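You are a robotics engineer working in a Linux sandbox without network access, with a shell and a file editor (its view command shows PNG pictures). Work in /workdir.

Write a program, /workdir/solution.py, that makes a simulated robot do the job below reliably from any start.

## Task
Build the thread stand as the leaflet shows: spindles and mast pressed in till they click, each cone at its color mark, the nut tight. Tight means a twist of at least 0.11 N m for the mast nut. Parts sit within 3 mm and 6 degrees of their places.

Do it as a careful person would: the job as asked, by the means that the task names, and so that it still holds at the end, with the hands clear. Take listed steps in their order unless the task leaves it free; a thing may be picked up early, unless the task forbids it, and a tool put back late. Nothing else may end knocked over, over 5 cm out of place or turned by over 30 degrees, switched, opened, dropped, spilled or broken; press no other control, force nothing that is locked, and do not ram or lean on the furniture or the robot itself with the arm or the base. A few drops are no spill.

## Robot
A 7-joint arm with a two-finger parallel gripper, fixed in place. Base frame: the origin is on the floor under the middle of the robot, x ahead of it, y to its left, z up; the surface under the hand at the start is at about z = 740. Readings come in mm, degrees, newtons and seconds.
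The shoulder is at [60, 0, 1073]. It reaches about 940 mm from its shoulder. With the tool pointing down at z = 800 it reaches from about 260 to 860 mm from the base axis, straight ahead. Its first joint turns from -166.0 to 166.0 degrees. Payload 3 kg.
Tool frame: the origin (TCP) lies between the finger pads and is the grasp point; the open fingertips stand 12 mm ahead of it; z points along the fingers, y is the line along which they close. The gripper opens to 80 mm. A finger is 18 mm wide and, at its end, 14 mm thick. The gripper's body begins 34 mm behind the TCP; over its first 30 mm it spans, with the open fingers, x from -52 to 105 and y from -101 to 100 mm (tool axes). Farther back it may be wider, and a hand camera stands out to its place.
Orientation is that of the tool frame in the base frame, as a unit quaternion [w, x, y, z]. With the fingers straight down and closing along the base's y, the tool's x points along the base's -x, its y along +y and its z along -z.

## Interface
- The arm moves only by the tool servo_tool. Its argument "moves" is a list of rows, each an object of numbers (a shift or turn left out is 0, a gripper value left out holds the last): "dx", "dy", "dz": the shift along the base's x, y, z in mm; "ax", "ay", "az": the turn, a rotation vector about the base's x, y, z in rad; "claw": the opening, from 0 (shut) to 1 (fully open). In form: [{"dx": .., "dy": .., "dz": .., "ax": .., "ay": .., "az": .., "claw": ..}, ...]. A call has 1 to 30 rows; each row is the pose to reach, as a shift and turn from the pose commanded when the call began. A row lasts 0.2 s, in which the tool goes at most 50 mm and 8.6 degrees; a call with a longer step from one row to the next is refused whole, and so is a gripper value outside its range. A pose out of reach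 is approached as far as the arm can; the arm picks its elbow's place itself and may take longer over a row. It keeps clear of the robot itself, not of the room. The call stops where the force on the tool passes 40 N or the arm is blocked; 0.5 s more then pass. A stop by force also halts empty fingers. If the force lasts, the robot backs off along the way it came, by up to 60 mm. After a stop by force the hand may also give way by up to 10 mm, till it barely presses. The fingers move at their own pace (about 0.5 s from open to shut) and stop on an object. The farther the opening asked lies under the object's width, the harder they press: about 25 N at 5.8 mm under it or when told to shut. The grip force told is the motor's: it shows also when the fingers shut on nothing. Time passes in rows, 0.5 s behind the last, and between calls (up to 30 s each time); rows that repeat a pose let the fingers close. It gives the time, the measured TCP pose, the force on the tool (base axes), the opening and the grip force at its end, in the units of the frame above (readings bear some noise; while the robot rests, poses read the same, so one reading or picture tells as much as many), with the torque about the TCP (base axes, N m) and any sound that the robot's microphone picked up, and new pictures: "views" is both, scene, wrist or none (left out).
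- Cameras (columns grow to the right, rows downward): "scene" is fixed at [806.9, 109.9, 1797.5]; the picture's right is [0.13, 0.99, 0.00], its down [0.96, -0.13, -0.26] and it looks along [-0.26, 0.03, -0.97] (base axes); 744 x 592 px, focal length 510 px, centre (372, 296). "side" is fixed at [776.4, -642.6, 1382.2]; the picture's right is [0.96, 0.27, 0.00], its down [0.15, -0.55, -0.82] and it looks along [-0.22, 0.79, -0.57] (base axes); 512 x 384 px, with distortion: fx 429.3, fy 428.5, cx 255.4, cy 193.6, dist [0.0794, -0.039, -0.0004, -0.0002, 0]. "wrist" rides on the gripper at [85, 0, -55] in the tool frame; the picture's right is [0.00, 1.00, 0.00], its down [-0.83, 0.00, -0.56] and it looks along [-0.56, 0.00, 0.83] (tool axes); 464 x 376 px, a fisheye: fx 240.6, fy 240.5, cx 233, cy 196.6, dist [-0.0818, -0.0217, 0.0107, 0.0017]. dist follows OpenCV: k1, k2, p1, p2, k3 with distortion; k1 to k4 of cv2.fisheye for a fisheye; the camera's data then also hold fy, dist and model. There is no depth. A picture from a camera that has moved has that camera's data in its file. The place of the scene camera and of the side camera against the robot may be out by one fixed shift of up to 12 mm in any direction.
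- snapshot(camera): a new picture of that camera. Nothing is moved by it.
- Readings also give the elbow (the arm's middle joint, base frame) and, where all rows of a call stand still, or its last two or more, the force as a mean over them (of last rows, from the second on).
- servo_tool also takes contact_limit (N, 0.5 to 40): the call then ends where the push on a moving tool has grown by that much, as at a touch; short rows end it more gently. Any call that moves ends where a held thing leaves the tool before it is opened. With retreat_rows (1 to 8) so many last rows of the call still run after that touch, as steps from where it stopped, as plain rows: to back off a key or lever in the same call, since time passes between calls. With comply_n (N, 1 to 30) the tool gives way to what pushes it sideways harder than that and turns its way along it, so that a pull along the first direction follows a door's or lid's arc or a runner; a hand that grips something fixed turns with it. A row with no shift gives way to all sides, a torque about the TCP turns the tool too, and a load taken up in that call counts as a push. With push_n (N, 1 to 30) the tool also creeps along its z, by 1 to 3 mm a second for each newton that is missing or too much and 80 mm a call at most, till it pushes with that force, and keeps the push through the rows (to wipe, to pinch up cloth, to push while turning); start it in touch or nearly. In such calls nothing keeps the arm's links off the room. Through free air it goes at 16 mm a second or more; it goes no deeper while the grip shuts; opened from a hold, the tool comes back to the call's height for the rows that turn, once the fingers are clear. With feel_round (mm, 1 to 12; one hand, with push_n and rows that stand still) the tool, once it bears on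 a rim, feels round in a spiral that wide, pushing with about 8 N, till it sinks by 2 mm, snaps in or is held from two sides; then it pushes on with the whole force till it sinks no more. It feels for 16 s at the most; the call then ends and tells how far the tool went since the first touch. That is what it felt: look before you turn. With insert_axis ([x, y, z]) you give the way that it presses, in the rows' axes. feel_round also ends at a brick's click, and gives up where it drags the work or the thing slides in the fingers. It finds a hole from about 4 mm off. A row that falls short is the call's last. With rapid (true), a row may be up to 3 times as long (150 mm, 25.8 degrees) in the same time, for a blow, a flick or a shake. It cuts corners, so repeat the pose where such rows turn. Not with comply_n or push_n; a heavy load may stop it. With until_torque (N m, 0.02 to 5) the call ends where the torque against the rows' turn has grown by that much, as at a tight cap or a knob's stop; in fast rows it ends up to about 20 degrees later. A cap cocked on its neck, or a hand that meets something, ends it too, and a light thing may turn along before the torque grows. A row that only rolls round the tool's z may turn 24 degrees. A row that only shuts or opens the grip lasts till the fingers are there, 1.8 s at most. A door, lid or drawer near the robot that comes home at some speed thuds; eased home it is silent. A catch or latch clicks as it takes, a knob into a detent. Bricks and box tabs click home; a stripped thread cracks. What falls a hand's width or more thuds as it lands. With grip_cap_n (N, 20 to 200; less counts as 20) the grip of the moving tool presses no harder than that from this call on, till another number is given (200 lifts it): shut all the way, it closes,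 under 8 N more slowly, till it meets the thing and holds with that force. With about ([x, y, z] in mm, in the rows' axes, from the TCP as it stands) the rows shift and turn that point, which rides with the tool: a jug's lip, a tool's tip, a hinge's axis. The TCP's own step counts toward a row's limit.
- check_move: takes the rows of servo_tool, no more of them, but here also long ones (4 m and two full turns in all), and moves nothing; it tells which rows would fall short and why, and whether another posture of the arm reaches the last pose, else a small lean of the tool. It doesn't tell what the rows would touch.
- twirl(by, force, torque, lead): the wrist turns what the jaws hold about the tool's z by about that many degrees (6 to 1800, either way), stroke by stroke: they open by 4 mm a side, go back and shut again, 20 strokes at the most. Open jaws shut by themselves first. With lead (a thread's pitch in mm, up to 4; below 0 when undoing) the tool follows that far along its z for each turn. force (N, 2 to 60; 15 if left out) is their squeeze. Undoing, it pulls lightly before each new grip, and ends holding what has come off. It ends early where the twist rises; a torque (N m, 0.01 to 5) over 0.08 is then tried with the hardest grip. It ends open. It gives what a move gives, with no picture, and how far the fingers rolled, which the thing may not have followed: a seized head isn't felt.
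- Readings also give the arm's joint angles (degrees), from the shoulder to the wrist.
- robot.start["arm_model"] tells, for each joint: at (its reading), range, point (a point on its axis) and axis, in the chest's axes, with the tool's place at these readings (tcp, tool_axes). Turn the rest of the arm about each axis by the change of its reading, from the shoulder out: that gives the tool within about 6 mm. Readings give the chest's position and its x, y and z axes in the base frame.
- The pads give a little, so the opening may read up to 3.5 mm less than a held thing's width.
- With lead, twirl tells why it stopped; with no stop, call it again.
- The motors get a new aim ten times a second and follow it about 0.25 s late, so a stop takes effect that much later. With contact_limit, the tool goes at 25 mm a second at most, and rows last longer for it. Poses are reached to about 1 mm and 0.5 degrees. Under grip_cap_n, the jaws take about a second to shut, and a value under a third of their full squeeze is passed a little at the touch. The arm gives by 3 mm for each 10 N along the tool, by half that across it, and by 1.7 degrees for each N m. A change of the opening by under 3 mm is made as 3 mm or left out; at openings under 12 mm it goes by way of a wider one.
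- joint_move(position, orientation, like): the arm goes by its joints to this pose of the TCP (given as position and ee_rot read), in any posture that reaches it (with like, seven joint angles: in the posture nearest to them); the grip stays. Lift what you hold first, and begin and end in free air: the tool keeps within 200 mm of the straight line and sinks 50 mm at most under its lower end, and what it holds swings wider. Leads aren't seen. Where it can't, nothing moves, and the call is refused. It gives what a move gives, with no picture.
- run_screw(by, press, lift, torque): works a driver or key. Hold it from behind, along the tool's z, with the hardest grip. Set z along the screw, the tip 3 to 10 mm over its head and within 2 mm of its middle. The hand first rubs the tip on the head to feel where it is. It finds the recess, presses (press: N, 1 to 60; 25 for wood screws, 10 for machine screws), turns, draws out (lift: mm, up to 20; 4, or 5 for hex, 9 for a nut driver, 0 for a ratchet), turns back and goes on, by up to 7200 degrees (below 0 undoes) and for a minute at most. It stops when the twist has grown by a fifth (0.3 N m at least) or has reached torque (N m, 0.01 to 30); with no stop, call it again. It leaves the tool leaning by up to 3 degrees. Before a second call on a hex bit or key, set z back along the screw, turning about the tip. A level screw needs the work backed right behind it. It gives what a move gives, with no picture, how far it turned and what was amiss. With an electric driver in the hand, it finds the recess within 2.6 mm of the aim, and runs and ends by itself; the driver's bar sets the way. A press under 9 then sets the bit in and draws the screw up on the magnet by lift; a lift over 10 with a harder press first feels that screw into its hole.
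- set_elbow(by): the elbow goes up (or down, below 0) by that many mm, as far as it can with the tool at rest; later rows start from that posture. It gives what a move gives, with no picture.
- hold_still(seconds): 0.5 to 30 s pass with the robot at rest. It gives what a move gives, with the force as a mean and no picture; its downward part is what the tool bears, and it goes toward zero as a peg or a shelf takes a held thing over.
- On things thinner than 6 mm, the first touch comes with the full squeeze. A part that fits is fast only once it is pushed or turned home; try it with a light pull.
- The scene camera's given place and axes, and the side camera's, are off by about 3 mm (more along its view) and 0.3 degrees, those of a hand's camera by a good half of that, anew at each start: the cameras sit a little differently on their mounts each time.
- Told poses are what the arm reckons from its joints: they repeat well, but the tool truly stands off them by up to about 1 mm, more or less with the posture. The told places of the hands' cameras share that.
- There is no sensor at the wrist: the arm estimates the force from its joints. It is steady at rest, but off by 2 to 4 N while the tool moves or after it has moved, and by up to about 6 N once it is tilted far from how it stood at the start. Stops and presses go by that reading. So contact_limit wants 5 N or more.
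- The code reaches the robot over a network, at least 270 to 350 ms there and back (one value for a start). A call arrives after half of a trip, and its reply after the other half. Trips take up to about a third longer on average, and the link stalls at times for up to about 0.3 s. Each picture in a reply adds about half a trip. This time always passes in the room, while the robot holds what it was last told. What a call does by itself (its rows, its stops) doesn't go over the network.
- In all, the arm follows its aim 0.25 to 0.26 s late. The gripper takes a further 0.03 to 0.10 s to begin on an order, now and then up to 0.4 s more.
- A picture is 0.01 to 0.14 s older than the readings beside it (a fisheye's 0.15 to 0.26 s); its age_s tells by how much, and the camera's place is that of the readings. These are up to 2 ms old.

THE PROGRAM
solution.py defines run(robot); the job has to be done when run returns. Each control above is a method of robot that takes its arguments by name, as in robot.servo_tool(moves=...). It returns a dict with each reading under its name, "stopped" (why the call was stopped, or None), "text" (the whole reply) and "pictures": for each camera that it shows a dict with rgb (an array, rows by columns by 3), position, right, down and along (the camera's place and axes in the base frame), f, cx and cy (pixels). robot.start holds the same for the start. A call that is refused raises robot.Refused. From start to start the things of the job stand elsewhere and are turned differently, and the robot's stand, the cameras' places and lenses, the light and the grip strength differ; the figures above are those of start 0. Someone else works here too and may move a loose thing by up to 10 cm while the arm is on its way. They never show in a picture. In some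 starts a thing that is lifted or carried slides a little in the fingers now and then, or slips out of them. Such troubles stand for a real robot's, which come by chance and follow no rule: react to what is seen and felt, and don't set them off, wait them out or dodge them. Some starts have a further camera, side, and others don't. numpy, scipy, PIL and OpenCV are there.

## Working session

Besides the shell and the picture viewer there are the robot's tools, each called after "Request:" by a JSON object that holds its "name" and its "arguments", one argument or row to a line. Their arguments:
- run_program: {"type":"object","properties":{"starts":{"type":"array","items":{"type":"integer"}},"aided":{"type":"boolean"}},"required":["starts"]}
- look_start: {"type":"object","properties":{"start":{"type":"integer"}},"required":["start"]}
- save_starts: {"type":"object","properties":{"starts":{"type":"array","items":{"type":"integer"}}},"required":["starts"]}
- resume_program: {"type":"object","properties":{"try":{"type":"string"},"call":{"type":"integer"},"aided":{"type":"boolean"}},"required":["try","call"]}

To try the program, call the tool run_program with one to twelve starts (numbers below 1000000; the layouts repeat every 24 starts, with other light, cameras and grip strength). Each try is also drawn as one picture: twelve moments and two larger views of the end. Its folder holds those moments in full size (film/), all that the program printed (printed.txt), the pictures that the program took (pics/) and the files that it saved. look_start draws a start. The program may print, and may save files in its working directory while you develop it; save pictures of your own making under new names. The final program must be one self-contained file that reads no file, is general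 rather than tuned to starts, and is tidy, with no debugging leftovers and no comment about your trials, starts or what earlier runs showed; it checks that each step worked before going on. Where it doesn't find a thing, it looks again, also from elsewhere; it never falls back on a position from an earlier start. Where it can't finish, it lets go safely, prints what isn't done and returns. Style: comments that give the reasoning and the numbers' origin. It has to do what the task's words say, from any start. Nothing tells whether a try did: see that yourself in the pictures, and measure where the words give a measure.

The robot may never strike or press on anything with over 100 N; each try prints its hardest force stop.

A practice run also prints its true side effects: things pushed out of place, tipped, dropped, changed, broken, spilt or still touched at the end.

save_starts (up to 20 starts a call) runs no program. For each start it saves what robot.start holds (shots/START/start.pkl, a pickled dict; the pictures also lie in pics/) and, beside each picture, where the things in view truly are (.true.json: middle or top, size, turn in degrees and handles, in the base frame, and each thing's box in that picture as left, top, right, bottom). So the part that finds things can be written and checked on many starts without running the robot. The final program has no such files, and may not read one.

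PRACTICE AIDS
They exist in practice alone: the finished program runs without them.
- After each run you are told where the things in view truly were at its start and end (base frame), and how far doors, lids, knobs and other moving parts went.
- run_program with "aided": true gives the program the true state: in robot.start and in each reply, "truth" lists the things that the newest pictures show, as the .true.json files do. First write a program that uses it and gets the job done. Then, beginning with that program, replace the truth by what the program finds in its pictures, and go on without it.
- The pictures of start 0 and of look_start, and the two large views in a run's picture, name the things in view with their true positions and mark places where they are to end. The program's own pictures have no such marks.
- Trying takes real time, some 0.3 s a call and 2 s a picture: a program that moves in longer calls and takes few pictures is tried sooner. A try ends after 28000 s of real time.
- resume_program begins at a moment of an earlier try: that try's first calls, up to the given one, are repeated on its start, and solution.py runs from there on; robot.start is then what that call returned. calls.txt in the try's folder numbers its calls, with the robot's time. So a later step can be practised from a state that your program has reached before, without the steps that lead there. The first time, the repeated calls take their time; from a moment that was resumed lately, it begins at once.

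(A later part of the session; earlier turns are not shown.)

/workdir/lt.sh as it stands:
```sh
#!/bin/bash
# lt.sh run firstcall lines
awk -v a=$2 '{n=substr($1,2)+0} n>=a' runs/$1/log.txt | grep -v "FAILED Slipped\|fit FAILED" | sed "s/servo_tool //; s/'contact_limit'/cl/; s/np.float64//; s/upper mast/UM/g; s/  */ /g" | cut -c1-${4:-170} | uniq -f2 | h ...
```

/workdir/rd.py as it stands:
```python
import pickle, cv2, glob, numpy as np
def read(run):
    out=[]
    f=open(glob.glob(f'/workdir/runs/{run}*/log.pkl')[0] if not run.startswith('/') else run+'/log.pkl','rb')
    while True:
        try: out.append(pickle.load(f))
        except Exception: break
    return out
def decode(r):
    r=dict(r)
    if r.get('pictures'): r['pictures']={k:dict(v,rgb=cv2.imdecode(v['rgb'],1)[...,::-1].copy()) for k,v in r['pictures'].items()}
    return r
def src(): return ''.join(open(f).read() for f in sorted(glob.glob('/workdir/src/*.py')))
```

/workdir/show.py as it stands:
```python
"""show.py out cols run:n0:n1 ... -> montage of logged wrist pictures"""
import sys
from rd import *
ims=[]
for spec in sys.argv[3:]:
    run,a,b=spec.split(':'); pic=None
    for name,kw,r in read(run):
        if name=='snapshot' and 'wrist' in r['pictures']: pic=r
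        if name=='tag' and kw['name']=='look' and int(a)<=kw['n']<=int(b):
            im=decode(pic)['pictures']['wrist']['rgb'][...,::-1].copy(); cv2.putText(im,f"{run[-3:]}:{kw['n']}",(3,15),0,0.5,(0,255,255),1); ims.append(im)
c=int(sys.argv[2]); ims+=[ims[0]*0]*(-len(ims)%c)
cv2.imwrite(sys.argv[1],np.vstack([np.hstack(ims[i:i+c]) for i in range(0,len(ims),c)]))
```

```bash
cd /workdir; grep -n "^def \|^class \|^[A-Z_]* *=" src/d_fit.py; sed -n '/^def rod_in_hole/,/^def right_way_round/p' src/d_fit.py
```

```text
5:def edges_in(view, part, covers=()):
22:def normals_in(view, points, tangents):
28:def likeness(views, part, covers=(), shifts=np.zeros((1, 3))):
46:def slide(views, part, reach, covers=(), ways=(EX, EY)):
56:def nearest_edges(view, pixels, normals, reach):
76:def fit(views, guess, spread, covers=(), frame=np.eye(3), pivot=None, reaches=(4, 3, 2, 2, 1.5)):
111:def nearest_views(views, point, most=3):
119:def upright_poses(kind, place):
133:def fallen_poses(kind, place):
140:def propped_poses(kind, place):
152:POSES = (upright_poses, fallen_poses, propped_poses)        # the commonest first
155:def settle(views, part, covers=()):
181:def stands_out(view, rod):
196:def colour_share(views, part):
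208:ROD_SEEN = 0.4              # enough where the place is known, as for bright steel against wood
211:def recognise(views, kind, place, reach, covers, tiers=POSES):
227:def colour_plan(views, kind, area, z):
249:def likely_places(views, kind, area, known, upright):
269:def is_double(part, views, known):
279:def find_round_parts(views, kind, area, known, wanted):
303:def follow_up(views, part, covers):
311:def hold_in(view, held, covers):
336:def dragged(views, slab, covers):
349:def bar_about(view, hole):
360:def find_bar(views, area, covers):
376:def rod_in_hole(views, kind, mouth, covers):
389:def streaks(view, kind, area):
422:def raised(rod, eye, heights):
429:def find_fallen_rod(views, kind, area, covers, earlier):
467:def flipped(part):
471:def laid(rod, covers):
489:def settle_rod(views, rod, covers):
516:def right_way_round(views, rod, covers):
def rod_in_hole(views, kind, mouth, covers):
    """A rod of this kind as it would stand in a hole, and how well the views agree."""
    # In the rack a spindle's foot rests on the board. The other holes have a catch, on which
    # a rod may rest higher.
    in_rack = inside(RACK_AREA, mouth)
    rod = Part.standing(kind, mouth - UP * (HOLE_DEPTH + 2 * (in_rack and kind is SPINDLE)))
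    views = nearest_views(views, rod.point(0.7 * kind.height))
    rod = slide(views, rod, 2.5, covers)[0]
    if not in_rack:
        rod = slide(views, rod.shifted(5 * UP), 6, covers, ways=(UP,))[0]
    return settle(views, rod, covers)


def streaks(view, kind, area):
    """Yields rods lying flat where the view has a streak of their size, the clearest first.

    A rod differs from the floor on both its sides, and unlike the edges of the furniture it ends.
    """
    step, radius = 2.0, kind.width / 2
    plan = Plan(view, area, BOARD + radius + 5, step)
    tone = cv2.GaussianBlur(np.log(plan.rgb + DARK) @ TONE, (0, 0), radius / 3 / step)
    free = plan.valid & ~inside(LEAFLET_AREA, plan.points, -8)
    free &= view.project(plan.points)[..., 1] < 0.66 * len(view.rgb)        # above the fingers
    grid = np.dstack(np.meshgrid(*map(np.arange, free.shape[::-1]))).astype(np.float32)
    half = kind.height / 2 / step
    x, y = np.meshgrid(*[np.arange(-int(half) - 14, int(half) + 15)] * 2)
    headings, scores = np.arange(0, 180, 6), []
    for heading in headings:
        along, across = compass(heading)[:2], compass(heading + 90)[:2]
        left, right = (tone - sample(tone, grid + side * across * (radius + 3) / step)
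                       for side in (-1, 1))
        ridge = np.maximum((left * right).sum(axis=2), 0)
        ridge = ridge / (ridge + 0.12 ** 2) * free
        t, on_line = x * along[0] + y * along[1], abs(x * across[0] + y * across[1]) < 1
        body, *ends = (cv2.filter2D(ridge, -1, np.float32(mask / mask.sum())) for mask in (
            on_line & (abs(t) < 0.9 * half), on_line & (abs(t - half - 9) < 5),
            on_line & (abs(t + half + 9) < 5)))
        scores.append(body - 0.6 * np.maximum(*ends))
    scores = np.array(scores)
    while scores.max() > 0.2:
        i, row, column = np.unravel_index(scores.argmax(), scores.shape)
        rod = Part(kind, plan.point(column, row), compass(headings[i]))
        scores[:, rod.distance(plan.points) < 4] = 0
        yield rod


def raised(rod, eye, heights):
    """The rod with its ends moved along their lines of sight to other heights."""
    ends = [end + (eye - end) * (z - end[2]) / (eye - end)[2]
            for end, z in zip((rod.point(0), rod.point(rod.kind.height)), heights)]
    return Part(rod.kind, (ends[0] + ends[1]) / 2, ends[1] - ends[0])


def find_fallen_rod(views, kind, area, covers, earlier):
    """A rod that lies or leans somewhere, as a list of one or none.

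    What the earlier views show at the same place belongs to the furniture. The bar has been
    moved since then, and its sides look as much like a rod.
    """
    def known(rod):
        if any(np.median(bar.distance(rod.spine())) < 12 for bar in covers if isinstance(bar, Bar)):
            return ROD_SEEN
        return likeness(nearest_views(earlier, rod.middle), rod, covers)[0]

    def merit(rod):
        sunk = max(0.0, -clearance(rod.skin(10), covers, 0) - 3)
        near = nearest_views(views, rod.middle)
        if not near or clearance(rod.middle[None], covers, 1) < 0:
            return 0.0
        return (likeness(near, rod, covers)[0] - 0.4 * (1 - colour_share(near, rod))
                - max(0.0, known(rod) - 0.15) - sunk / 10)

    tried = []
    for view in views:
        for rod in islice(streaks(view, kind, area), 12):
            eye = view.pose.origin
            flat = raised(rod, eye, [floor_under(rod.middle) + kind.width / 2] * 2)
            tried.append((slide([view], flat, 2.5, covers)[1] - known(flat), flat, eye))
    best = ([], 0.55 * ROD_SEEN)      # a close look will tell
    for _, flat, eye in sorted(tried, key=lambda t: -t[0])[:5]:
        near = nearest_views(views, flat.middle) or views
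        levels = flat.middle[2] + np.array([-22, -9, 0, 8, 15, 22, 32, 45])
        levels = levels[levels > TABLE]
        aloft = max((raised(flat, eye, heights) for heights in product(levels, repeat=2)),
                    key=lambda rod: likeness(near, rod, covers)[0] - 0.002 * abs(rod.tilt - 90))
        for rod in (settle_rod(near, flat, covers), settle_rod(near, aloft, covers)):
            if merit(rod) > best[1]:
                best = ([rod], merit(rod))
    return best[0]


def flipped(part):
    return Part(part.kind, part.middle, -part.axis)


def laid(rod, covers):
    """The rod as it rests on what is under it: with its middle as low as that lets it sink."""
    way, along = compass(bearing(rod.axis)), np.linspace(-0.48, 0.48, 20) * rod.kind.height
    spine = rod.middle * [1, 1, 0] + np.outer(along, way)
    columns = spine[:, None] + np.outer(np.arange(TABLE, TABLE + 70), UP)
    # Within 3 mm of an edge it is likelier to lie beside that than on it.
    tops = floor_under(spine + 3 * np.array([EX, -EX, EY, -EY])[:, None]).min(axis=0)
    for thing in covers:
        if thing.distance(rod.middle) < rod.kind.height:
            within = columns[..., 2] * (thing.distance(columns) < -3)
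            tops = np.maximum(tops, within.max(axis=1) + 3.5)
    # It bears on one point to each side of its middle: the two that hold the middle highest.
    slopes = (tops[10:] - tops[:10, None]) / (along[10:] - along[:10, None])
    middles = tops[10:] - slopes * along[10:]
    return Part(rod.kind, [*rod.middle[:2], middles.max() + rod.kind.width / 2],
                unit(way + slopes.flat[middles.argmax()] * UP))


def settle_rod(views, rod, covers):
    """Fits a fallen rod: across its length, then along it, where only its ends tell.

    The pictures give the height of bright steel to about 6 mm only, so it is taken to rest on
    what is under it unless it plainly leans against something.
    """
    def agreement(rod):
        skin = rod.skin(8)
        sunk = np.mean(skin[:, 2] < floor_under(skin) - 1)
        return (likeness(views, rod, covers)[0] + 0.4 * colour_share(views, rod)
                - 0.5 * sunk - 0.007 * min(abs(rod.tilt - 90), 15))

    resting = leaning = rod
    for reach in (36, 12):
        leaning = slide(views, leaning, reach / 2, covers, ways=(leaning.axis,))[0]
        leaning = fit(views, leaning, (3, 3, 3, 4, 4, 4), covers)
        resting = fit(views, resting, (3, 3, 0.1, 0.1, 0.1, 4), covers)
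        aside = 2 * compass(bearing(resting.axis) + 90)
        guesses = [resting, resting.shifted(aside), resting.shifted(-aside),
                   *(resting.turned(angle * UP, resting.middle) for angle in (3, -3))]
        resting = max((laid(guess.shifted(step * guess.axis), covers) for guess in guesses
                       for step in np.linspace(-reach, reach, 13)), key=agreement)
    resting = fit(views, resting, (1, 1, 0.1, 0.1, 0.1, 2), covers)
    leans = abs(leaning.tilt - 90) > 12 and abs(clearance(leaning.skin(10), covers, 7)) < 6
    return leaning if leans and agreement(leaning) > agreement(resting) + 0.05 else resting


def right_way_round(views, rod, covers):
```

```bash
cd /workdir; ./lt.sh 054_start181 525 16; echo; ./lt.sh 054_start183 885 34; python3 - <<'E'
import cv2,glob,numpy as np
ims=[]
for s in (181,183,186):
    fs=sorted(glob.glob(f'runs/054_start{s}/film/*'))
    print(fs[-3:])
E
```

```text
[526 t824] look_at UM [-185. -10.3 817.2] T0.2/67 L 0.61 was [ 0.1 -0. 0. ] 
[530 t827] look_again UM [-184.9 -10.1 817.7] T0.2/-44 L 0.63 was [-0. -0.2 -0.5] 
[534 t833] {cl: 7} z 856.5 F [ 0.1 1.3 -0.8] op 29.4 []
[536 t837] TOOK UM head 165 lean 0 slant 0 op 12.0 44.1 load [0.6 0. 0.1]
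[538 t840] DROP UM row 6 of 14 foot [-77.5 -51.3 789. ] way [14.6 -5.6 19.5]
[538 t840] UM: it slipped out of the fingers
[556 t867] noted UM []
[613 t1006] noted UM [' [-250.9 -1.7 772.9] T90.0/-1 ']
[619 t1050] look_at FAILED Lost it isn't where it was last seen UM [-250.9 -1.7 772.9] T90.0/-1
[619 t1050] noted UM []
[619 t1050] SEARCH False
[643 t1113] noted UM [' [-240.9 -3. 772.9] T90.0/-0 ']
[649 t1156] look_at FAILED Lost it isn't where it was last seen UM [-240.9 -3. 772.9] T90.0/-0
[649 t1156] noted UM [' [-229.9 -5.8 784.4] T90.0/-1 ']
[655 t1200] look_at FAILED Lost it isn't where it was last seen UM [-229.9 -5.8 784.4] T90.0/-1
[655 t1200] noted UM []

[887 t1558] {cl: 7} z 837.1 F [-1.2 0.3 0.4] op 61.9 []
[889 t1562] TOOK blue cone head 90 lean 0 slant 0 op 41.5 29.1 load [ 0.8 -0. 0.4]
[892 t1565] check_load blue cone L 0.85 -> 0.85 shift [-0. 0. -0.] foot [-0. 0. -0.] turn [ 0. 0. -0.] true-est [ 1. 0.5 -1.1] T0
[893 t1568] brought blue cone ('head 45 lean 0', 'goal z', (867.4), 'short', 0, 'off', array([0.2, 0.6]))
[894 t1572] {cl: 6} z 868.8 F [-1.3 1.5 1.9] op 40.7 []
[898 t1576] at_seat blue cone 1.0 L 0.85 true-est [0.4 1.1 0. ] T0
[898 t1576] BUILT blue cone 
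[903 t1582] look_at UM [-184.9 -9.7 817.3] T0.4/-143 L 0.6 was [-0.3 -0.4 0.1] 
[907 t1585] look_again UM [-185. -9.7 817.6] T0.4/-131 L 0.76 was [ 0.1 -0. -0.4] 
[911 t1591] {cl: 7} z 857.2 F [-1. 1. 0.1] op 29.6 []
[913 t1594] TOOK UM head 75 lean 0 slant 0 op 4.9 28.7 load [0.8 0. 0.8]
[916 t1598] check_load UM L 0.05 -> 0.51 shift [-4.2 -0. -8.6] foot [ 28.5 0.1 -13.8] turn [-0. 18.1 0.1] 
[919 t1602] check_load UM L 0.19 -> 0.4 shift [-1.1 0.2 -3. ] foot [-0.5 -0.8 -3.2] turn [ 0.2 0.3 -1. ] 
[920 t1604] bring FAILED Failed the hand has met something
[920 t1604] UM: the hand has met something
[923 t1609] bring FAILED Failed the hand has met something
[923 t1609] UM: the hand has met something
[926 t1614] {} z 989.5 F [-1.9 0.5 1.3] op 5.1 ['stopped in row 6: the force on the tool passed its limit at 46 N (the readings are from after the stop)']
[926 t1614] set_down FAILED Failed the arm was stopped: stopped in row 6: the force on the tool passed its limit at 46 N (the readings are from after the stop); the comma
[926 t1614] UM: the arm was stopped: stopped in row 6: the force on the tool passed its limit at 46 N (the readings are from after the stop); the commanded pose is now th
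[931 t1620] check_load UM L 0.17 -> 0.47 shift [ 4.8 -0.3 17.5] foot [-49.1 0.4 20.8] turn [ -0.4 -29.8 -0.9] 
[934 t1624] check_load UM L 0.4 -> 0.54 shift [-4.2 0.1 23.3] foot [-1.8 0.3 23.8] turn [-0.1 1.3 0. ] 
[937 t1626] check_load UM L 0.36 -> 0.69 shift [-3. -0.1 3. ] foot [-12.6 -0.5 0.8] turn [ 0.1 -5.4 0.6] 
[938 t1629] brought UM ('head 119 lean 15', 'goal z', (993.7), 'short', 0, 'off', array([ 0.2, -0.2]))
[939 t1631] {cl: 7} z 1000.2 F [-0.4 1.2 1.2] op 4.9 ['stopped in row 6: touch']
[940 t1633] {cl: 26.8} z 999.0 F [-0.3 1.1 1.8] op 4.9 ['stopped in row 6: touch']
[941 t1637] {cl: 30.2} z 999.0 F [-0.5 1.5 2. ] op 4.9 ['stopped in row 15: touch']
[944 t1641] {} z 1043.8 F [-2. 0.2 0. ] op 22.9 ['heard: thud, thud']
[944 t1641] UM: it has not clicked yet and needs a new hold from above
[960 t1662] noted UM []
[1020 t1799] SEARCH False
[1044 t1857] noted UM []
[1080 t1936] SEARCH False
[1080 t1936] Stopped: no UM is to be seen.
['runs/054_start181/film/09_958s.png', 'runs/054_start181/film/10_1156s.png', 'runs/054_start181/film/11_1367s.png']
['runs/054_start183/film/09_1397s.png', 'runs/054_start183/film/10_1631s.png', 'runs/054_start183/film/11_1970s.png']
['runs/054_start186/film/09_2769s.png', 'runs/054_start186/film/10_3082s.png', 'runs/054_start186/film/11_3489s.png']
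```

```bash
cd /workdir; cat src/h_hands.py
```

```text
# ---------------------------------------------------------------------------- handling parts

# How far the hand can lie over before it meets a table that its fingertips are near: with the
# camera underneath (a slant above 0), and the other way.
FLATTEST = (-58.0, 33.0)


def righting_lean(kind):
    """A lean from which a part still drops back on its foot: half of that at which it tips."""
    return 0.0 if kind.rod else 0.55 * np.degrees(np.arctan2(kind.radii[0], 0.45 * kind.height))


def slant_of(part, axes):
    """The angle between the fingers and the part's axis, signed as the tilt of hand_down."""
    return float(np.degrees(np.arctan2(-part.axis @ axes[:, 0], -part.axis @ axes[:, 2])))


def grip_point(part):
    """Where a part is gripped; a fallen one far enough from its top for the whole pad."""
    kind = part.kind
    return part.point(kind.grip if part.tilt < 35 else min(kind.grip, kind.height - 6))


def makeshift_points(part):
    """Other places at which a long part can be gripped, from its middle outward."""
    reach = length(part.lengthwise) - 12
    offsets = sorted(np.linspace(-reach, reach, 9), key=abs) if reach > 20 else []
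    return [part.middle + offset * unit(part.lengthwise) for offset in offsets]


def skews(part):
    """Angles off square at which the fingers may close on a part. A lying one turns with them."""
    return (0, 20, 35, 50, 60) if 60 < part.tilt < 120 and part.kind is not PAD else (0,)


def span(width, skew):
    """The opening that fingers 19 mm wide need for a part that lies askew between them."""
    return (width + 19 * np.sin(np.radians(skew))) / np.cos(np.radians(skew))


def hover_for(grasp, part, opening):
    """The pose on the way to the grasp with the fingertips 15 mm short of the part."""
    up = way_up(grasp)
    near = part.skin(8)
    near = near[np.linalg.norm(np.cross(near - grasp.origin, up), axis=1) < 45]
    fingers = grasp.out(hand_skin(round(opening))[0])
    return grasp.shifted(up * ((near @ up).max() - (fingers @ up).min() + 15))


def squared(load, opening):
    """A part in the tool's frame once the pads have centred it and squared it to their faces."""
    if load.kind is BAR:
        across = load.pose.axes[:, 1]
        axes, pinch = turn(swing(across, EY * np.sign(across[1]))), load.middle
    else:
        axes = turn(swing(load.axis, load.axis * [1, 0, 1]))
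        height = np.clip((4 * UP - load.point(0)) @ load.axis, 0, load.kind.height)
        pinch = load.point(height)
    load = load.moved(Pose(pinch * [1, 0, 1] - axes @ pinch, axes))
    if load.kind is PAD:
        load.pose = Pose(load.middle, np.column_stack([np.cross(EY, load.axis), EY, load.axis]))
        load.squash = (opening - 0.5) / PAD.width
    return load


def at_rest(part):
    """How a part comes to rest that is let go just over the floor."""
    floor = floor_under(part.middle)
    if part.kind is BAR:
        return Bar([*part.middle[:2], floor + BAR.height / 2], bearing(part.pose.axes[:, 0]))
    if not part.kind.rod and part.tilt <= righting_lean(part.kind) + 3:
        return Part.standing(part.kind, [*part.point(0)[:2], floor])
    tilt, height = min(part.kind.rests, key=lambda rest: abs(rest[0] - 90))
    return Part(part.kind, [*part.middle[:2], floor + height], tilted(tilt, bearing(part.axis)))


def holding(load, target):
    """The hand's poses that put the held part at the target, turned every way round."""
    spins = (0, 180) if load.kind is BAR else range(0, 360, 15)
    return [target.pose @ Pose(np.zeros(3), turn(UP * spin)) @ load.pose.inverse()
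            for spin in spins]


# Slants at which a part may go to its seat. The nut has to turn about the fingers' axis, and
# the hold on a pad or holder is too short to aim it from the side.
SLANTS = {NUT: (-8, 8), PAD: (-25, 25), HOLDER: (-25, 31)}
ANY_SLANT = (-100, 55)


class Blocked(Failed):
    """There is no room for the hand at a part."""

    def __init__(self, part):
        super().__init__("the hand can't get at it")
        self.part = part


class Hands:
    """Picks parts up, carries them and lets them go."""

    def __init__(self, space, eyes):
        self.space, self.eyes, self.arm = space, eyes, space.arm
        self.width = 0.0        # of the held part, where it is gripped
        self.makeshift = False  # whether the hold is only good for moving it to a better place

    def placings(self, seat, load):
        """The hand's poses that bring a load to its seat, as (cost, pose, how far short of it).

        The hand's body meets the spindle's top before a pad or holder is down, so those
        slide the rest of the way.
        """
        low, high = SLANTS.get(seat.kind, ANY_SLANT)
        if not low < slant_of(load, np.eye(3)) < high:
            return []
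        return [(short / 6 + self.space.turning_cost(pose), pose.shifted(short * UP), short)
                for pose in holding(load, seat.part)
                for short in range(0, {PAD: 46, HOLDER: 52}.get(seat.kind, 1), 3)]

    @lru_cache(maxsize=None)
    def placeable(self, seat, slant):
        """Whether a part that is held at this slant can go straight to the seat."""
        part = seat.part
        load = part.moved(Pose(part.point(part.kind.grip), hand_down(0, slant)).inverse())
        return any(self.space.ranked(self.placings(seat, load), part.kind.width + 10, seat.onto,
                                     seat.entry + 20))

    def hand_axes(self, part, seat):
        """Yields ways to turn the hand with the fingers closing across a part, as (cost, axes)."""
        if part.kind is BAR:    # rolled by about 16 degrees, the hand fits behind the bare base
            for roll, side, heading in product((0, 6, 11, 16, 17.5, 19, 24), (1, -1), (0, 180)):
                yield roll ** 2 / 25, part.pose.axes @ turn(side * roll * EX) @ hand_down(heading)
            return
        frame = turn(swing(UP, part.axis)) if part.tilt > 3 else np.eye(3)
        if part.tilt > 170:
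            frame = turn(180 * EX)
        first = bearing(part.axis) if 8 < part.tilt < 170 else 0
        if 35 < part.tilt < 145:    # the fingers come down on both sides, or rolled off a wall
            spins = [s + roll for s in (0, 180) for roll in (0, 8, -8, 20, -20, 35, -35)]
        else:
            spins = range(0, 360, 15)
        slants = range(-50, 51, 10) if part.tilt < 8 else range(-175, 181, 5)
        for slant, spin in product(slants, spins):
            axes = frame @ hand_down(first + spin, slant)
            tilt, roll = angle_between(axes[:, 2], -UP), abs(90 - angle_between(axes[:, 1], UP))
            if tilt > 60 or (part.tilt < 35 and abs(slant) > 60):
                continue
            left = abs(slant - np.clip(slant, *FLATTEST))       # its lean if it is stood down
            if seat and self.placeable(seat, slant):
                cost = abs(slant) / 5 + tilt / 30
            elif left <= righting_lean(part.kind):
                cost = 22 + left / 4 + tilt / 15
            elif part.tilt > 145:       # it has to be laid on its side first
                cost = 40 + left / 4
            else:       # a rod can go by way of the rack if the hand can stand it up
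                can_stand = ANY_SLANT[0] < slant < ANY_SLANT[1]
                cost = 40 + tilt / 10 + 6 * (part.kind.rod and not can_stand)
            if part.kind.rod and part.tilt > 35:    # a tilted finger has only its corner down
                cost += (tilt / 12) ** 2
            yield cost + roll / 4 * (part.tilt > 35), axes

    def skewed_axes(self, part, point, skew):
        """Yields ways to turn the hand askew of a lying part, as (cost, axes).

        They are for the gap behind the base, so the hand may lean across that. Both fingers
        have to meet the part well short of its ends, and it needs room to turn with them.
        """
        aside = span(part.kind.width, skew) / 2 * np.sin(np.radians(skew))
        if length(point - part.middle) + aside + 20 > length(part.lengthwise):
            return
        walls = self.space.floors[2:] + self.space.covers(part)
        for angle in (skew, -skew):
            if clearance(part.turned(0.7 * angle * UP, point).spine(), walls, 1) > -2:
                for lean, flip in product((0, 6, -6, 12, -12, 18, -18, 24), (0, 180)):
                    axes = turn(lean * EX) @ hand_down(bearing(part.axis) + angle + flip)
                    yield abs(lean) / 4, axes

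    def grasps(self, part, point, seat=None, skew=0):
        """Ways to take a part at a point, as (cost, pose); those that suit the seat cost least."""
        fingers = hand_skin(round(span(part.width_at(point) + 8, skew)))[0]
        fingers, options = fingers[fingers[:, 2] > 0], []
        ways = self.skewed_axes(part, point, skew) if skew else self.hand_axes(part, seat)
        for cost, axes in ways:
            pose = Pose(point, axes)
            # The fingertips stay 2 mm over what the part rests on.
            points = pose.out(fingers)
            sunk = max(0.0, (floor_under(points) - points[:, 2]).max() + 2.0)
            if sunk < 13.5:     # else the pads would not get down to its axis
                pose = pose.shifted(sunk * way_up(pose))
                cost += sunk / 4 * (part.kind is PAD) + self.space.turning_cost(pose)
                options.append((cost, pose))
        return options

    def choose_grasp(self, part, seat):
        """The best grasp and the opening for it: 18 mm more than the part, less where it's tight.

        A long part whose right place is out of reach is gripped anywhere, askew if need be.
        """
        right = grip_point(part)
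        for skew, point in product(skews(part), [right, *makeshift_points(part)]):
            self.width, self.makeshift = part.width_at(point), point is not right or skew > 0
            options = self.grasps(part, point, None if self.makeshift else seat, skew)
            openings = [span(self.width + spare, skew) for spare in ((8,) if skew else (18, 9))]
            choices = [(option[0] - opening / 5, option[1], opening)
                       for opening in openings if opening < 80
                       for option in [self.space.best(options, opening, part)] if option]
            if choices:
                return min(choices, key=lambda choice: choice[0])[1:]
        raise Blocked(part)

    def take(self, part, seat):
        """Looks at a part twice, goes down to it by touch, grips it and lifts it.

        The hold is chosen to suit the seat, if there is one.
        """
        arm, space, eyes = self.arm, self.space, self.eyes
        grasp = self.choose_grasp(part, seat)[0]
        part, views = eyes.look_at(part, heading_and_lean(grasp.axes)[0])
        for tries_left in (2, 1, 0):
            grasp, opening = self.choose_grasp(part, seat)
            hover = hover_for(grasp, part, opening)
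            if arm.misses(hover) < 8:
                break
            space.travel(hover, opening)
            if tries_left:      # it may have been moved meanwhile
                part = eyes.look_again(part, views)
        arm.go(hover, opening=opening)
        if arm.feel(grasp, 7, 6) and length(arm.pose.origin - grasp.origin) > 3:
            arm.go(hover)
            eyes.forget(part, "the hand met something on its way down")
        if part.kind.rod and grasp.origin[2] - floor_under(grasp.origin) < 19:
            # A lying rod is so thin that the fingertips have to be all but on the floor.
            self.skim_floor()
        gripped, closed_at = self.clamp(part.kind), arm.opening
        # A wall may keep a part askew between the fingers till it is lifted.
        if not (gripped or self.makeshift and self.width < closed_at < opening - 8):
            arm.grip(opening)
            arm.go(hover)
            if likeness([arm.look()], part, space.covers(part))[0] > ROD_SEEN and closed_at < 3:
                eyes.mirages.append(part)
            eyes.forget(part, f"the fingers closed to {closed_at:.0f} mm")
        space.loose.remove(part)
        space.load = squared(part.moved(arm.pose.inverse()), arm.opening)
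        # What was lying may swing down between the pads, so it is lifted by its length. A rod
        # has to leave its hole even if it slides through the pads, or it would drag the board.
        lying = part.tilt > 35 and part.kind.height > 60
        lift = part.kind.height if lying else 45 if part.kind.rod else 25
        arm.go(arm.aim.shifted(lift * way_up(grasp)), 10)
        if lying:
            eyes.check_load()

    def skim_floor(self):
        """Lowers the fingertips onto the floor just under them and lifts them off it again."""
        self.arm.feel(self.arm.aim.shifted(-5 * UP), 5, 1)
        self.arm.follow([self.arm.aim.shifted(0.8 * UP)] * 2)

    def clamp(self, kind):
        """Closes the fingers. True if they stop on something of the part's width."""
        # Foam is pinched by 14 mm, which holds it with about 8 N. It may spring off the pads
        # at the first touch, which ends the call early.
        for _ in range(3):
            if not self.arm.grip(PAD.width - 14 if kind is PAD else 0):
                break
        return self.holds(kind)

    def holds(self, kind):
        least = max(self.width - (17 if kind is PAD else 9), 3)
        return self.arm.squeeze > 2.5 and least < self.arm.opening < self.width + 5

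    def bring(self, seat):
        """Carries the held part to hang over its seat.

        Gives the hand's pose at the seat, and how far short of that it has to let go; None
        if the part can't be put there with this hold.
        """
        arm, space = self.arm, self.space
        if self.makeshift:
            return None
        for _ in range(3):
            option = space.best(self.placings(seat, space.load), self.width + 10, seat.onto,
                                seat.entry + 20)
            if option is None:
                return None
            goal = option[1].shifted(-option[2] * UP)
            spin = seat.part.pose.inverse() @ goal @ space.load.pose
            space.travel(goal.shifted((seat.entry + 20) * UP))
            if not self.holds(seat.kind):
                raise Slipped("the fingers are empty")
            self.eyes.follow_base(*self.eyes.check_load())
            better = seat.part.pose @ spin @ space.load.pose.inverse()
            if (length(better.origin - goal.origin) < 4
                    and length(turn_between(goal.axes, better.axes)) < 4):
                break
        arm.go(better.shifted((seat.entry + 5) * UP), 10)
        return better, option[2]

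    def let_go(self):
        """Takes any push off, opens by 6 mm a side and rises clear of the part."""
        arm = self.arm
        if arm.misses(arm.aim) > 1:
            arm.follow([arm.pose] * 2)
        self.space.load = None
        arm.follow([arm.aim] * 3, self.width + 11)
        arm.go(arm.aim.shifted(45 * way_up(arm.aim)))

    def into_hole(self, goal):
        """Lowers the held rod into the hole under it by touch. True if it clicks."""
        arm, space = self.arm, self.space
        if not arm.lower(goal.shifted(-2 * UP), 7, HOLE_DEPTH - 3) and not arm.clicked:
            # The touch tells a slide from a swing, which look alike to the camera.
            early = arm.above(goal) - HOLE_DEPTH
            if early > 4:
                space.load = space.load.shifted(-early * space.load.axis)
                raise Failed("it has slid in the fingers")
            arm.feel_round(12)
            # Well below the goal, it has passed beside the hole or swung away.
            if not (arm.clicked or -8 < arm.above(goal) < HOLE_DEPTH - 3):
                raise Failed("it did not find its hole")
        return arm.clicked

    def swing_bar(self, square, angle):
        """Brings a bar that is turned about its stud by an angle back to its square pose.

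        The fingers lead it with 1 mm of play a side, as a firm grip would pull on the mast.
        """
        arm, space, stud = self.arm, copy(self.space), square.middle
        bar = square.turned(angle * UP, stud)
        space.built = [bar if part is square else part for part in space.built]
        holds = [Pose([x, 0, 2], hand_down(heading)) for x in (-75, 75) for heading in (0, 180)]
        option = space.best([(space.turning_cost(bar.pose @ hold)
                              + space.turning_cost(square.pose @ hold), bar.pose @ hold)
                             for hold in holds], BAR.width + 24, bar)
        if option is None:
            raise Failed("the hand can't get at the guide bar")
        space.travel(option[1].shifted(30 * UP), BAR.width + 24)
        self.width = BAR.width + 2
        if not arm.feel(option[1], 6):
            arm.grip(self.width)
            arm.circle(stud, -angle, 5)
        self.let_go()

    def stand_in_rack(self):
        """Puts the held rod in a free hole of the rack. False if this hold doesn't allow it."""
        space = self.space
        for mouth in RACK_HOLES[::-1]:
            seat = Seat(Part.standing(space.load.kind, mouth - HOLE_DEPTH * UP))
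            brought = clearance(seat.part.skin(10), space.loose, 6) > 5 and self.bring(seat)
            if brought:
                self.into_hole(brought[0])
                self.let_go()
                space.loose.append(seat.part)
                return True
        return False

    def free_spots(self, reach, radius, avoid):
        """Level places for a part, as (cost, point on the floor).

        The part extends by the vector reach both ways from its middle, and by radius round that.
        """
        spots = np.array([[x, y, 0.0] for x in range(-490, 491, 20) for y in range(-300, -30, 20)])
        spots[:, 2] = floor_under(spots)
        body = spots[:, None] + np.outer(np.linspace(-1, 1, 5), reach) + 6 * UP
        rim = body[:, :, None] + (radius + 10) * np.array([compass(a) for a in range(0, 360, 45)])
        things = self.space.floors[2:] + self.space.covers()
        room = np.min([thing.distance(body) for thing in things], axis=(0, 2)) - radius
        free = (np.ptp(floor_under(rim), axis=(1, 2)) == 0) & (room > 20)
        if avoid is not None:
            free &= avoid.distance(spots) > 150
        # A short way means less chance to slip. From the board, a part has farther to roll
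        # before it falls off the table.
        cost = (np.linalg.norm((spots - self.arm.aim.origin)[:, :2], axis=1) / 120
                - np.minimum(room, 110) / 25 + 5 * ~inside(BOARD_AREA, spots, -30)
                + abs(np.linalg.norm((spots - self.arm.shoulder)[:, :2], axis=1) - 540) / 100)
        return [(cost[i], spots[i]) for i in np.argsort(cost) if free[i]][:60:2]

    def beds(self, kind, avoid):
        """Places to lay a part down, as (cost, point on the floor, heading of its top).

        To stand it up, the hand has to take it again while leaning over toward its top.
        """
        retakes = [(cost, Pose(spot + (kind.grip - kind.height / 2) * compass(top) + 25 * UP,
                               hand_down(top + 180, 25)), spot, top)
                   for top in range(0, 360, 30)
                   for cost, spot in self.free_spots(kind.height / 2 * compass(top),
                                                     kind.width / 2, avoid)]
        return [(cost, spot, top)
                for cost, _, spot, top in islice(self.space.ranked(retakes, kind.width + 18), 40)]

    def resting_options(self, avoid):
        """Poses of the hand that stand the held part down or else lay it down, as (cost, pose)."""
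        load = self.space.load
        kind, skin, options = load.kind, load.skin(8), []
        slant = slant_of(load, np.eye(3))
        spots, beds = self.free_spots(np.zeros(3), kind.width / 2, avoid), self.beds(kind, avoid)
        for tilt in {*np.arange(-55, 56, 5.0), float(np.clip(slant, -58, 58))}:
            lean = wrap(slant - tilt)
            off_level = abs(abs(lean) - 92)
            if abs(lean) <= righting_lean(kind) and not kind.rod:
                places = [(cost + abs(lean) / 5, spot, heading)
                          for (cost, spot), heading in product(spots, range(0, 360, 15))]
            elif off_level < 38:
                places = [(cost + 20 + off_level / 3 + abs(tilt) / 10, spot, top + 180 * (lean < 0))
                          for cost, spot, top in beds]
            else:
                continue
            for cost, spot, heading in places:
                axes = hand_down(heading, tilt)
                offset = [*(axes @ load.middle)[:2], (skin @ axes[2]).min()]
                options.append((cost, Pose(spot - offset, axes)))
        return options

    def parking_options(self):
        """Poses of the hand that lay the bar on the table beside the board."""
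        options = []
        for x, y in product((-500, -475, 475, 500), (-190, -150, -110, -70)):
            bar = Bar([x, y, TABLE + 4], 90)
            room = clearance(bar.skin(20), self.space.covers(), 70)
            away = length((bar.middle - self.arm.shoulder)[:2])
            options += [(-room / 10 + abs(away - 520) / 150 + self.space.turning_cost(pose), pose)
                        for pose in holding(self.space.load, bar) if room > 15]
        return options

    def set_down(self, avoid=None, well_held=True):
        """Puts the held part on a free spot, well away from a part that is to be avoided."""
        arm, space = self.arm, self.space
        if space.load.kind.rod and well_held and self.stand_in_rack():
            return
        options = self.parking_options() if space.load.kind is BAR else self.resting_options(avoid)
        # Where the fingertips stand out under the part, it drops the last few millimetres.
        option = space.best([(cost + drop / 2, pose.shifted(drop * UP))
                             for cost, pose in options for drop in (0, 2.5, 5, 8)],
                            self.width + 10)
        if option is None:
            raise Failed("there is no room to set it down")
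        space.travel(option[1].shifted(18 * UP))
        arm.feel(option[1].shifted(-1 * UP), 5, 3)
        part = space.load.moved(arm.pose)
        space.snags.append(arm.pose)        # if it has to be set down once more, then otherwise
        self.let_go()
        space.loose.append(at_rest(part))

    def could_take(self, part, without):
        """Whether the hand could get at a part if some loose ones weren't there."""
        space = copy(self.space)
        space.loose = [other for other in space.loose if other not in without]
        return any(any(space.ranked(self.grasps(part, point), part.kind.width + 9, part))
                   for point in [grip_point(part), *makeshift_points(part)[5:7]])

    def make_room(self, part):
        """Moves a neighbour that keeps the hand from a part; if there is none, pushes the part."""
        gaps = {other: clearance(other.skin(12), [part], 110) for other in self.space.loose
                if other is not part and not other.kind.rod}
        near = sorted((other for other in gaps if gaps[other] < 110), key=gaps.get)
        for count, other in enumerate(near, 1):
            if self.could_take(part, near[:count]) and self.could_take(other, []):
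                self.take(other, None)
                self.set_down(avoid=part)
                return
        self.shove(part)

    def ways_out(self, part):
        """Yields shifts of a part along the floor, as (cost, shift).

        Best is one after which it can be taken, even if it ends 5 mm off to a side; failing
        that, one toward more open ground.
        """
        walls = self.space.floors[2:] + self.space.covers(part)
        least = clearance(part.spine(), walls, 0) - 2       # it may be seen a little inside a wall
        for heading in (bearing(part.lengthwise), bearing(-part.lengthwise), *range(0, 360, 45)):
            # A rod that is pushed on its side may roll back.
            rolling = 8 * part.kind.rod * length(np.cross(part.axis, compass(heading)))
            for shift in np.outer((20, 40, 70, 110, 160), compass(heading)):
                moved = part.shifted(shift)
                swept = np.vstack(np.linspace(part.spine(), moved.spine(), 20))
                if not inside(TABLE_AREA, moved.middle, -60) or clearance(swept, walls, 1) < least:
                    break
                if all(self.could_take(moved.shifted(5 * compass(side)), [part])
                       for side in (60, 240)):
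                    yield rolling + length(shift) / 20, shift
                    break
                yield rolling + 60 - clearance(moved.middle[None] + 50 * UP, walls, 100) / 3, shift

    def shoves(self, part):
        """Yields ways to shift a part, as (cost, the hand's first pose, shift, by its top).

        Where there is no room behind it, the fingertips can still draw it along by its top;
        a rod only lengthwise, as it would roll out from under them.
        """
        skin, fingers, tops = part.skin(6), hand_skin(0)[0], {}
        for share in (0, -0.6, 0.6):
            column = part.middle + share * part.lengthwise + np.outer(np.arange(0, 150, 0.5), UP)
            tops[share] = column[(part.distance(column) > 3).argmax()]
        for cost, shift in self.ways_out(part):
            way, side = unit(shift), np.cross(UP, unit(shift))
            drawn = not part.kind.rod or abs(way @ part.axis) > 0.95
            in_lane = skin[abs((skin - part.middle) @ side) < 20]
            rear = part.middle + way * ((in_lane - part.middle) @ way).min()
            for turned, tilt in product((0, 90, 180, 270), (0, 8, -8, 16, -16, 30, -30)):
                axes = hand_down(bearing(way) + turned, tilt)
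                tips = fingers @ axes.T
                lowest = tips[tips[:, 2] < tips[:, 2].min() + 0.5].mean(axis=0)
                tips = tips[tips[:, 2] < lowest[2] + min(part.kind.width, 20)]
                effort = cost + abs(tilt) / 6 + self.space.turning_cost(Pose(rear, axes))
                for share, top in tops.items() if drawn else ():
                    yield effort + 8 + 5 * abs(share), Pose(top - lowest, axes), shift, True
                for aside in (0, 5, -5, 9, -9):
                    tip = way * ((tips @ way).max() + 4) + side * ((tips @ side).mean() + aside)
                    z = floor_under(part.middle) + 2 - lowest[2]
                    yield effort + abs(aside) / 4, Pose(rear - tip, axes).at_height(z), shift, False

    def shove(self, part):
        """Shifts a part along the floor with shut fingers. It has to be looked for afterward."""
        arm, space = self.arm, self.space
        self.eyes.doubt(part)
        without = copy(space)
        without.loose = [other for other in space.loose if other is not part]
        for _, start, shift, by_top in islice(space.ranked(self.shoves(part), 0, part), 150):
            way = line(start, start.shifted(shift), 10)
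            if (all(without.room(pose, 0) > 0 for pose in way) and arm.reaches(way)[0].all()
                    and space.can_get_to(start, 0, 40)):
                break
        else:
            self.eyes.forget(part, "the hand can't get at it")
        space.travel(start.shifted(40 * UP), 0)
        if by_top and arm.feel(start.shifted(-8 * UP), 5, 3):
            # The arm gives by 2 mm for some 6 N.
            arm.follow(line(arm.aim.shifted(-2 * UP), arm.aim.shifted(shift - 2 * UP), 4))
        elif not (by_top or arm.feel(start, 7, 6)):
            self.skim_floor()
            arm.feel(arm.aim.shifted(shift + 4 * unit(shift)), 10, 5)
        pushed = self.eyes.renew(part, part.shifted((arm.aim.origin - start.origin) * [1, 1, 0]))
        arm.go(arm.aim.shifted(40 * UP - 4 * unit(shift)))
        arm.grip(40)
        self.eyes.forget(pushed, "it was pushed out of a tight place")
```

```bash
cd /workdir; sed -n '/^class Slipped/,$p' src/e_arm.py; sed -n '/^SPINDLE *=/,/^class /p' src/c_shapes.py
```

```text
class Slipped(Failed):
    """The held thing has left the fingers."""


class Arm:
    """The robot's calls in the kit's frame, with the commanded pose kept track of."""

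    FAST, CAREFUL, SLOW = 45.0, 20.0, 4.0       # mm a row

    def __init__(self, robot):
        self.robot = robot
        self.joints = Joints(robot.start)
        self.kit, self.mount, self.white = IDENTITY, np.zeros(6), np.ones(3)
        self.note(robot.start)
        self.aim = self.pose

    def set_frame(self, kit):
        change = kit.inverse() @ self.kit
        self.kit, self.pose, self.aim = kit, change @ self.pose, change @ self.aim

    @property
    def shoulder(self):
        return self.kit.into(self.joints.shoulder)

    def note(self, reply):
        self.reply = reply
        told = Rotation.from_quat(np.roll(reply["ee_rot"], -1)).as_matrix()
        self.pose = self.kit.inverse() @ Pose(reply["position"], told)
        self.opening, self.squeeze = reply["opening"], reply["finger_force"]
        self.angles = np.array(reply["joint angles"], float)
        return reply

    def reaches(self, poses):
        """Whether each pose is reached, and points that then lie 50 mm deep in the forearm."""
        reached, angles = self.joints.solve([self.kit @ p for p in poses])
        points, axes = self.joints.forward(angles)[:2]
        core = np.linspace(points[:, 4], points[:, 3], 8, axis=1)
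        # Toward the wrist it is cranked to one side, along the sixth joint.
        return reached, self.kit.into(np.hstack([core, core[:, :4] + 80 * axes[:, 5:6]]))

    def wound_up(self, by):
        """Whether the upper arm or the forearm is rolled by more than so many degrees.

        That comes about where the shoulder or the wrist nears its straight position: joints
        1 and 3, or 5 and 7, swing far round, and rows may not get them back.
        """
        return abs(self.angles[[2, 4]]).max() > by or self.angles[5] < 15

    def joint_path(self, goal):
        """The tool's poses as the joints go evenly to their plain posture at the goal."""
        plain = self.joints.solve([self.kit @ goal])[1][0]
        angles = np.linspace(np.radians(self.angles), plain, 20)
        return [self.kit.inverse() @ Pose(*pose) for pose in zip(*self.joints.forward(angles)[2:])]

    def go_by_joints(self, goal):
        told = self.kit @ goal
        self.note(self.robot.joint_move(
            position=told.origin.tolist(),
            orientation=np.roll(Rotation.from_matrix(told.axes).as_quat(), 1).tolist(),
            like=np.degrees(self.joints.solve([told])[1][0]).tolist()))
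        self.aim = self.pose

    def look(self, camera="wrist"):
        picture = self.robot.snapshot(camera=camera)["pictures"][camera]
        if camera != "wrist":
            return View(picture, self.kit)
        view = View(picture, self.kit, self.mount, self.white)
        fingers, body, _ = hand_blocks(self.opening, self.pose)
        view.hand, view.tool = fingers + body[:3], self.pose
        return view

    def rows(self, path):
        rows, last = [], np.zeros(3)
        for pose in path:
            # Past half a turn the vector has to grow on, or check_move goes the other way round.
            short = turn_between(self.aim.axes, pose.axes)
            last = min(short, short - 360 * unit(short), key=lambda way: length(way - last))
            row = np.array([pose.origin - self.aim.origin, np.radians(last)]) @ self.kit.axes.T
            rows.append(dict(zip(("dx", "dy", "dz", "ax", "ay", "az"), row.ravel().tolist())))
        return rows

    def could_follow(self, path):
        """Asks the robot, which knows its own body and present posture."""
        some = [path[i] for i in np.unique(np.linspace(0, len(path) - 1, 16).round().astype(int))]
        try:
            return "fall short" not in self.robot.check_move(moves=self.rows(some))["text"]
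        except self.robot.Refused:
            return False

    def follow(self, path, opening=None, **options):
        """Runs the poses as rows. Gives why it stopped, or None."""
        for first in range(0, len(path), 30):
            part = path[first:first + 30]
            rows = self.rows(part)
            if opening is not None:
                rows[0]["claw"] = float(np.clip(opening / 80, 0, 1))
            try:
                reply = self.note(self.robot.servo_tool(moves=rows, **options))
            except self.robot.Refused as refusal:
                raise Failed(f"a move was refused ({refusal})") from None
            stopped = reply["stopped"]
            if not stopped and "out of reach" in reply["text"]:
                stopped = "out of reach"
            self.aim = self.pose if stopped else part[-1]
            if stopped:
                return stopped
        return None

    def move(self, path, opening=None):
        """A move through free air, which has to arrive."""
        stopped = self.follow(path + path[-1:], opening)
        if stopped and "left the tool" in stopped:
            raise Slipped("it slipped out of the fingers")
        if stopped:
            raise Failed("the arm was stopped: " + stopped)
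        if length(self.reply["force"]) > 14:        # in free air it reads up to 6 N on each axis
            self.aim = self.pose
            raise Failed("the hand has met something")
        # Poses are reached to about 1 mm and 0.5 degrees. More than that is left over from
        # a push, which has moved the commanded pose.
        if self.misses(path[-1]) > 1.3:
            self.aim = self.pose
            self.follow(line(self.aim, path[-1], self.CAREFUL) + path[-1:])
            if self.misses(path[-1]) > 4:
                self.aim = self.pose
                raise Failed("the arm fell short of its pose")

    def misses(self, goal):
        return max(length(self.pose.origin - goal.origin),
                   1.5 * length(turn_between(self.pose.axes, goal.axes)))

    def above(self, goal):
        return self.pose.origin[2] - goal.origin[2]

    def go(self, goal, speed=CAREFUL, opening=None):
        self.move(line(self.aim, goal, speed), opening)

    def circle(self, pivot, angle, speed=CAREFUL):
        """Turns the hand about an upright axis, counterclockwise as seen from above."""
        start = self.aim
        self.move(paced(lambda share: start.turned(share * angle * UP, pivot), speed))

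    def feel(self, goal, limit, speed=SLOW):
        """Goes straight toward the goal till the push grows by limit (N). True at a touch."""
        start = self.aim
        way = unit(goal.origin - start.origin)
        # A stop comes 0.25 s late, so the last 6 mm, where a touch is likeliest, go slowly.
        near = between(goal, start, min(1.0, 6 / (length(goal.origin - start.origin) + 1e-9)))
        stopped = self.follow(line(start, near, speed) + line(near, goal, min(speed, 2.0)),
                              contact_limit=limit)
        if stopped and "left the tool" in stopped:
            raise Slipped("it slipped out of the fingers")
        if stopped:     # the command stays on the row's line
            self.aim = start.shifted(way * (way @ (self.pose.origin - start.origin)))
        return bool(stopped)

    def lower(self, goal, limit, enough, speed=SLOW):
        """Feels its way down till it is within enough of the goal. False if something bears it up.

        A mere brush stops the arm, too, so it goes on for as long as it gains.
        """
        gained = np.inf
        while self.above(goal) > enough and gained > 1.5:
            before = self.above(goal)
            self.feel(goal, limit, speed)
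            gained = before - self.above(goal)
        return self.above(goal) <= enough

    def feel_round(self, push):
        """Seeks the hole in a spiral, as far round as the robot can find it, and pushes down."""
        self.follow([self.aim] * 3, push_n=push, feel_round=4, insert_axis=[0, 0, -1])
        self.aim = self.pose

    def grip(self, opening):
        return self.follow([self.aim] * 2, opening)

    @property
    def clicked(self):
        """Whether a catch was heard to take during the last call."""
        return any(sound in row for row in self.reply["text"].splitlines()
                   if row.startswith("heard") for sound in ("snap", "click"))


def paced(pose_at, speed, pieces=12):
    """Rows along a path (a pose for each share from 0 to 1), with a gentle start and end."""
    shares = np.linspace(0, 1, pieces + 1)
    poses = [pose_at(s) for s in shares]
    turn_rate = min(8.0, 1.0 + speed / 5)       # degrees a row; 8.6 are allowed
    effort = np.cumsum([0] + [max(length(b.origin - a.origin) / speed, 1e-6,
                                  length(turn_between(a.axes, b.axes)) / turn_rate)
                              for a, b in zip(poses, poses[1:])])
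    steps = np.ones(int(np.ceil(effort[-1])))
    if len(steps) > 1 and speed > Arm.CAREFUL / 2:
        steps = np.r_[0.5, steps[1:], 0.5]
    efforts = steps.cumsum() / steps.sum() * effort[-1]
    return [pose_at(share) for share in np.interp(efforts, effort, shares)]


def between(start, goal, share):
    return Pose(start.origin + share * (goal.origin - start.origin),
                turn(share * turn_between(start.axes, goal.axes)) @ start.axes)


def line(start, goal, speed):
    return paced(lambda share: between(start, goal, share), speed, 1)


def chain(poses, speed):
    """Rows through poses that lie close together."""
    def pose_at(share):
        i = min(int(share * pieces), pieces - 1)
        return between(poses[i], poses[i + 1], share * pieces - i)

    pieces = len(poses) - 1
    return paced(pose_at, speed, pieces)


def posture(pose, shoulder):
    """How the hand is turned and leans, seen along the arm."""
    side = bearing(pose.origin - shoulder)
    heading, lean = heading_and_lean(pose.axes)
    # The last joint lets the hand face from 119 degrees right to 209 left of the arm.
    return np.r_[wrap(heading - side, 45), turn(-side * UP) @ lean]


def pose_in(posture, place, shoulder):
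    side = turn(UP * bearing(place - shoulder))
    return Pose(place, side @ turn(posture[1:]) @ hand_down(posture[0]))


def arc(start, goal, shoulder, speed):
    """Rows that swing round the shoulder, turning the hand the way that its last joint can."""
    def polar(pose, near):
        offset = pose.origin - shoulder
        return np.r_[wrap(bearing(offset), near), length(offset[:2]), offset[2],
                     posture(pose, shoulder)]

    def pose_at(share):
        now = a + share * (b - a)
        return pose_in(now[3:], shoulder + now[1] * compass(now[0]) + now[2] * UP, shoulder)

    a = polar(start, 0)
    b = polar(goal, a[0])
    return paced(pose_at, speed)
SPINDLE = Kind("spindle", None, [(0, 3.6), (16, 4), (85, 4), (91, 2.3)], (0, 0), 80)
LOWER_MAST = Kind("lower mast", "dark", [(0, 3.5), (16, 4), (16.1, 6.8), (116, 6.8)], (0, 4.7), 105)
UPPER_MAST = Kind("upper mast", None, [(0, 3.5), (16, 4), (16.1, 5.9), (116, 5.9), (116.1, 3),
                                       (132.5, 3)], (0, 0), 105)
PAD = Kind("foam pad", "dark", [(0, 26), (8, 26)], (5.2, 5.2), 12)
HOLDER = Kind("cone holder", "white", [(0, 16.4), (37.8, 11.3)], (4.1, 4.1), 29)
NUT = Kind("nut", "orange", [(0, 6.5), (6, 6.5), (6.1, 12.6), (16, 12.6)], (2.9, 2.9), 16)
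BAR = Kind("guide bar", "white", [(0, 11), (8, 11)], (3.5, 3.5), 4)
CONES = {colour: Kind(colour + " cone", colour, [(0, 21.5), (5.5, 21), (9.5, 26.9), (94.6, 19.5),
                                                 (99, 12), (106, 11.2)], (19, 8.6), 87)
         for colour in ("red", "yellow", "green", "blue")}


class Part:
```

```bash
cd /workdir; python3 show.py v/a.png 4 054_start181:539:557 054_start181:614:619 054_start183:945:961; python3 - <<'E'
import cv2
im=cv2.imread('v/a.png'); print(im.shape)
E
```

```text
(1128, 1856, 3)
```

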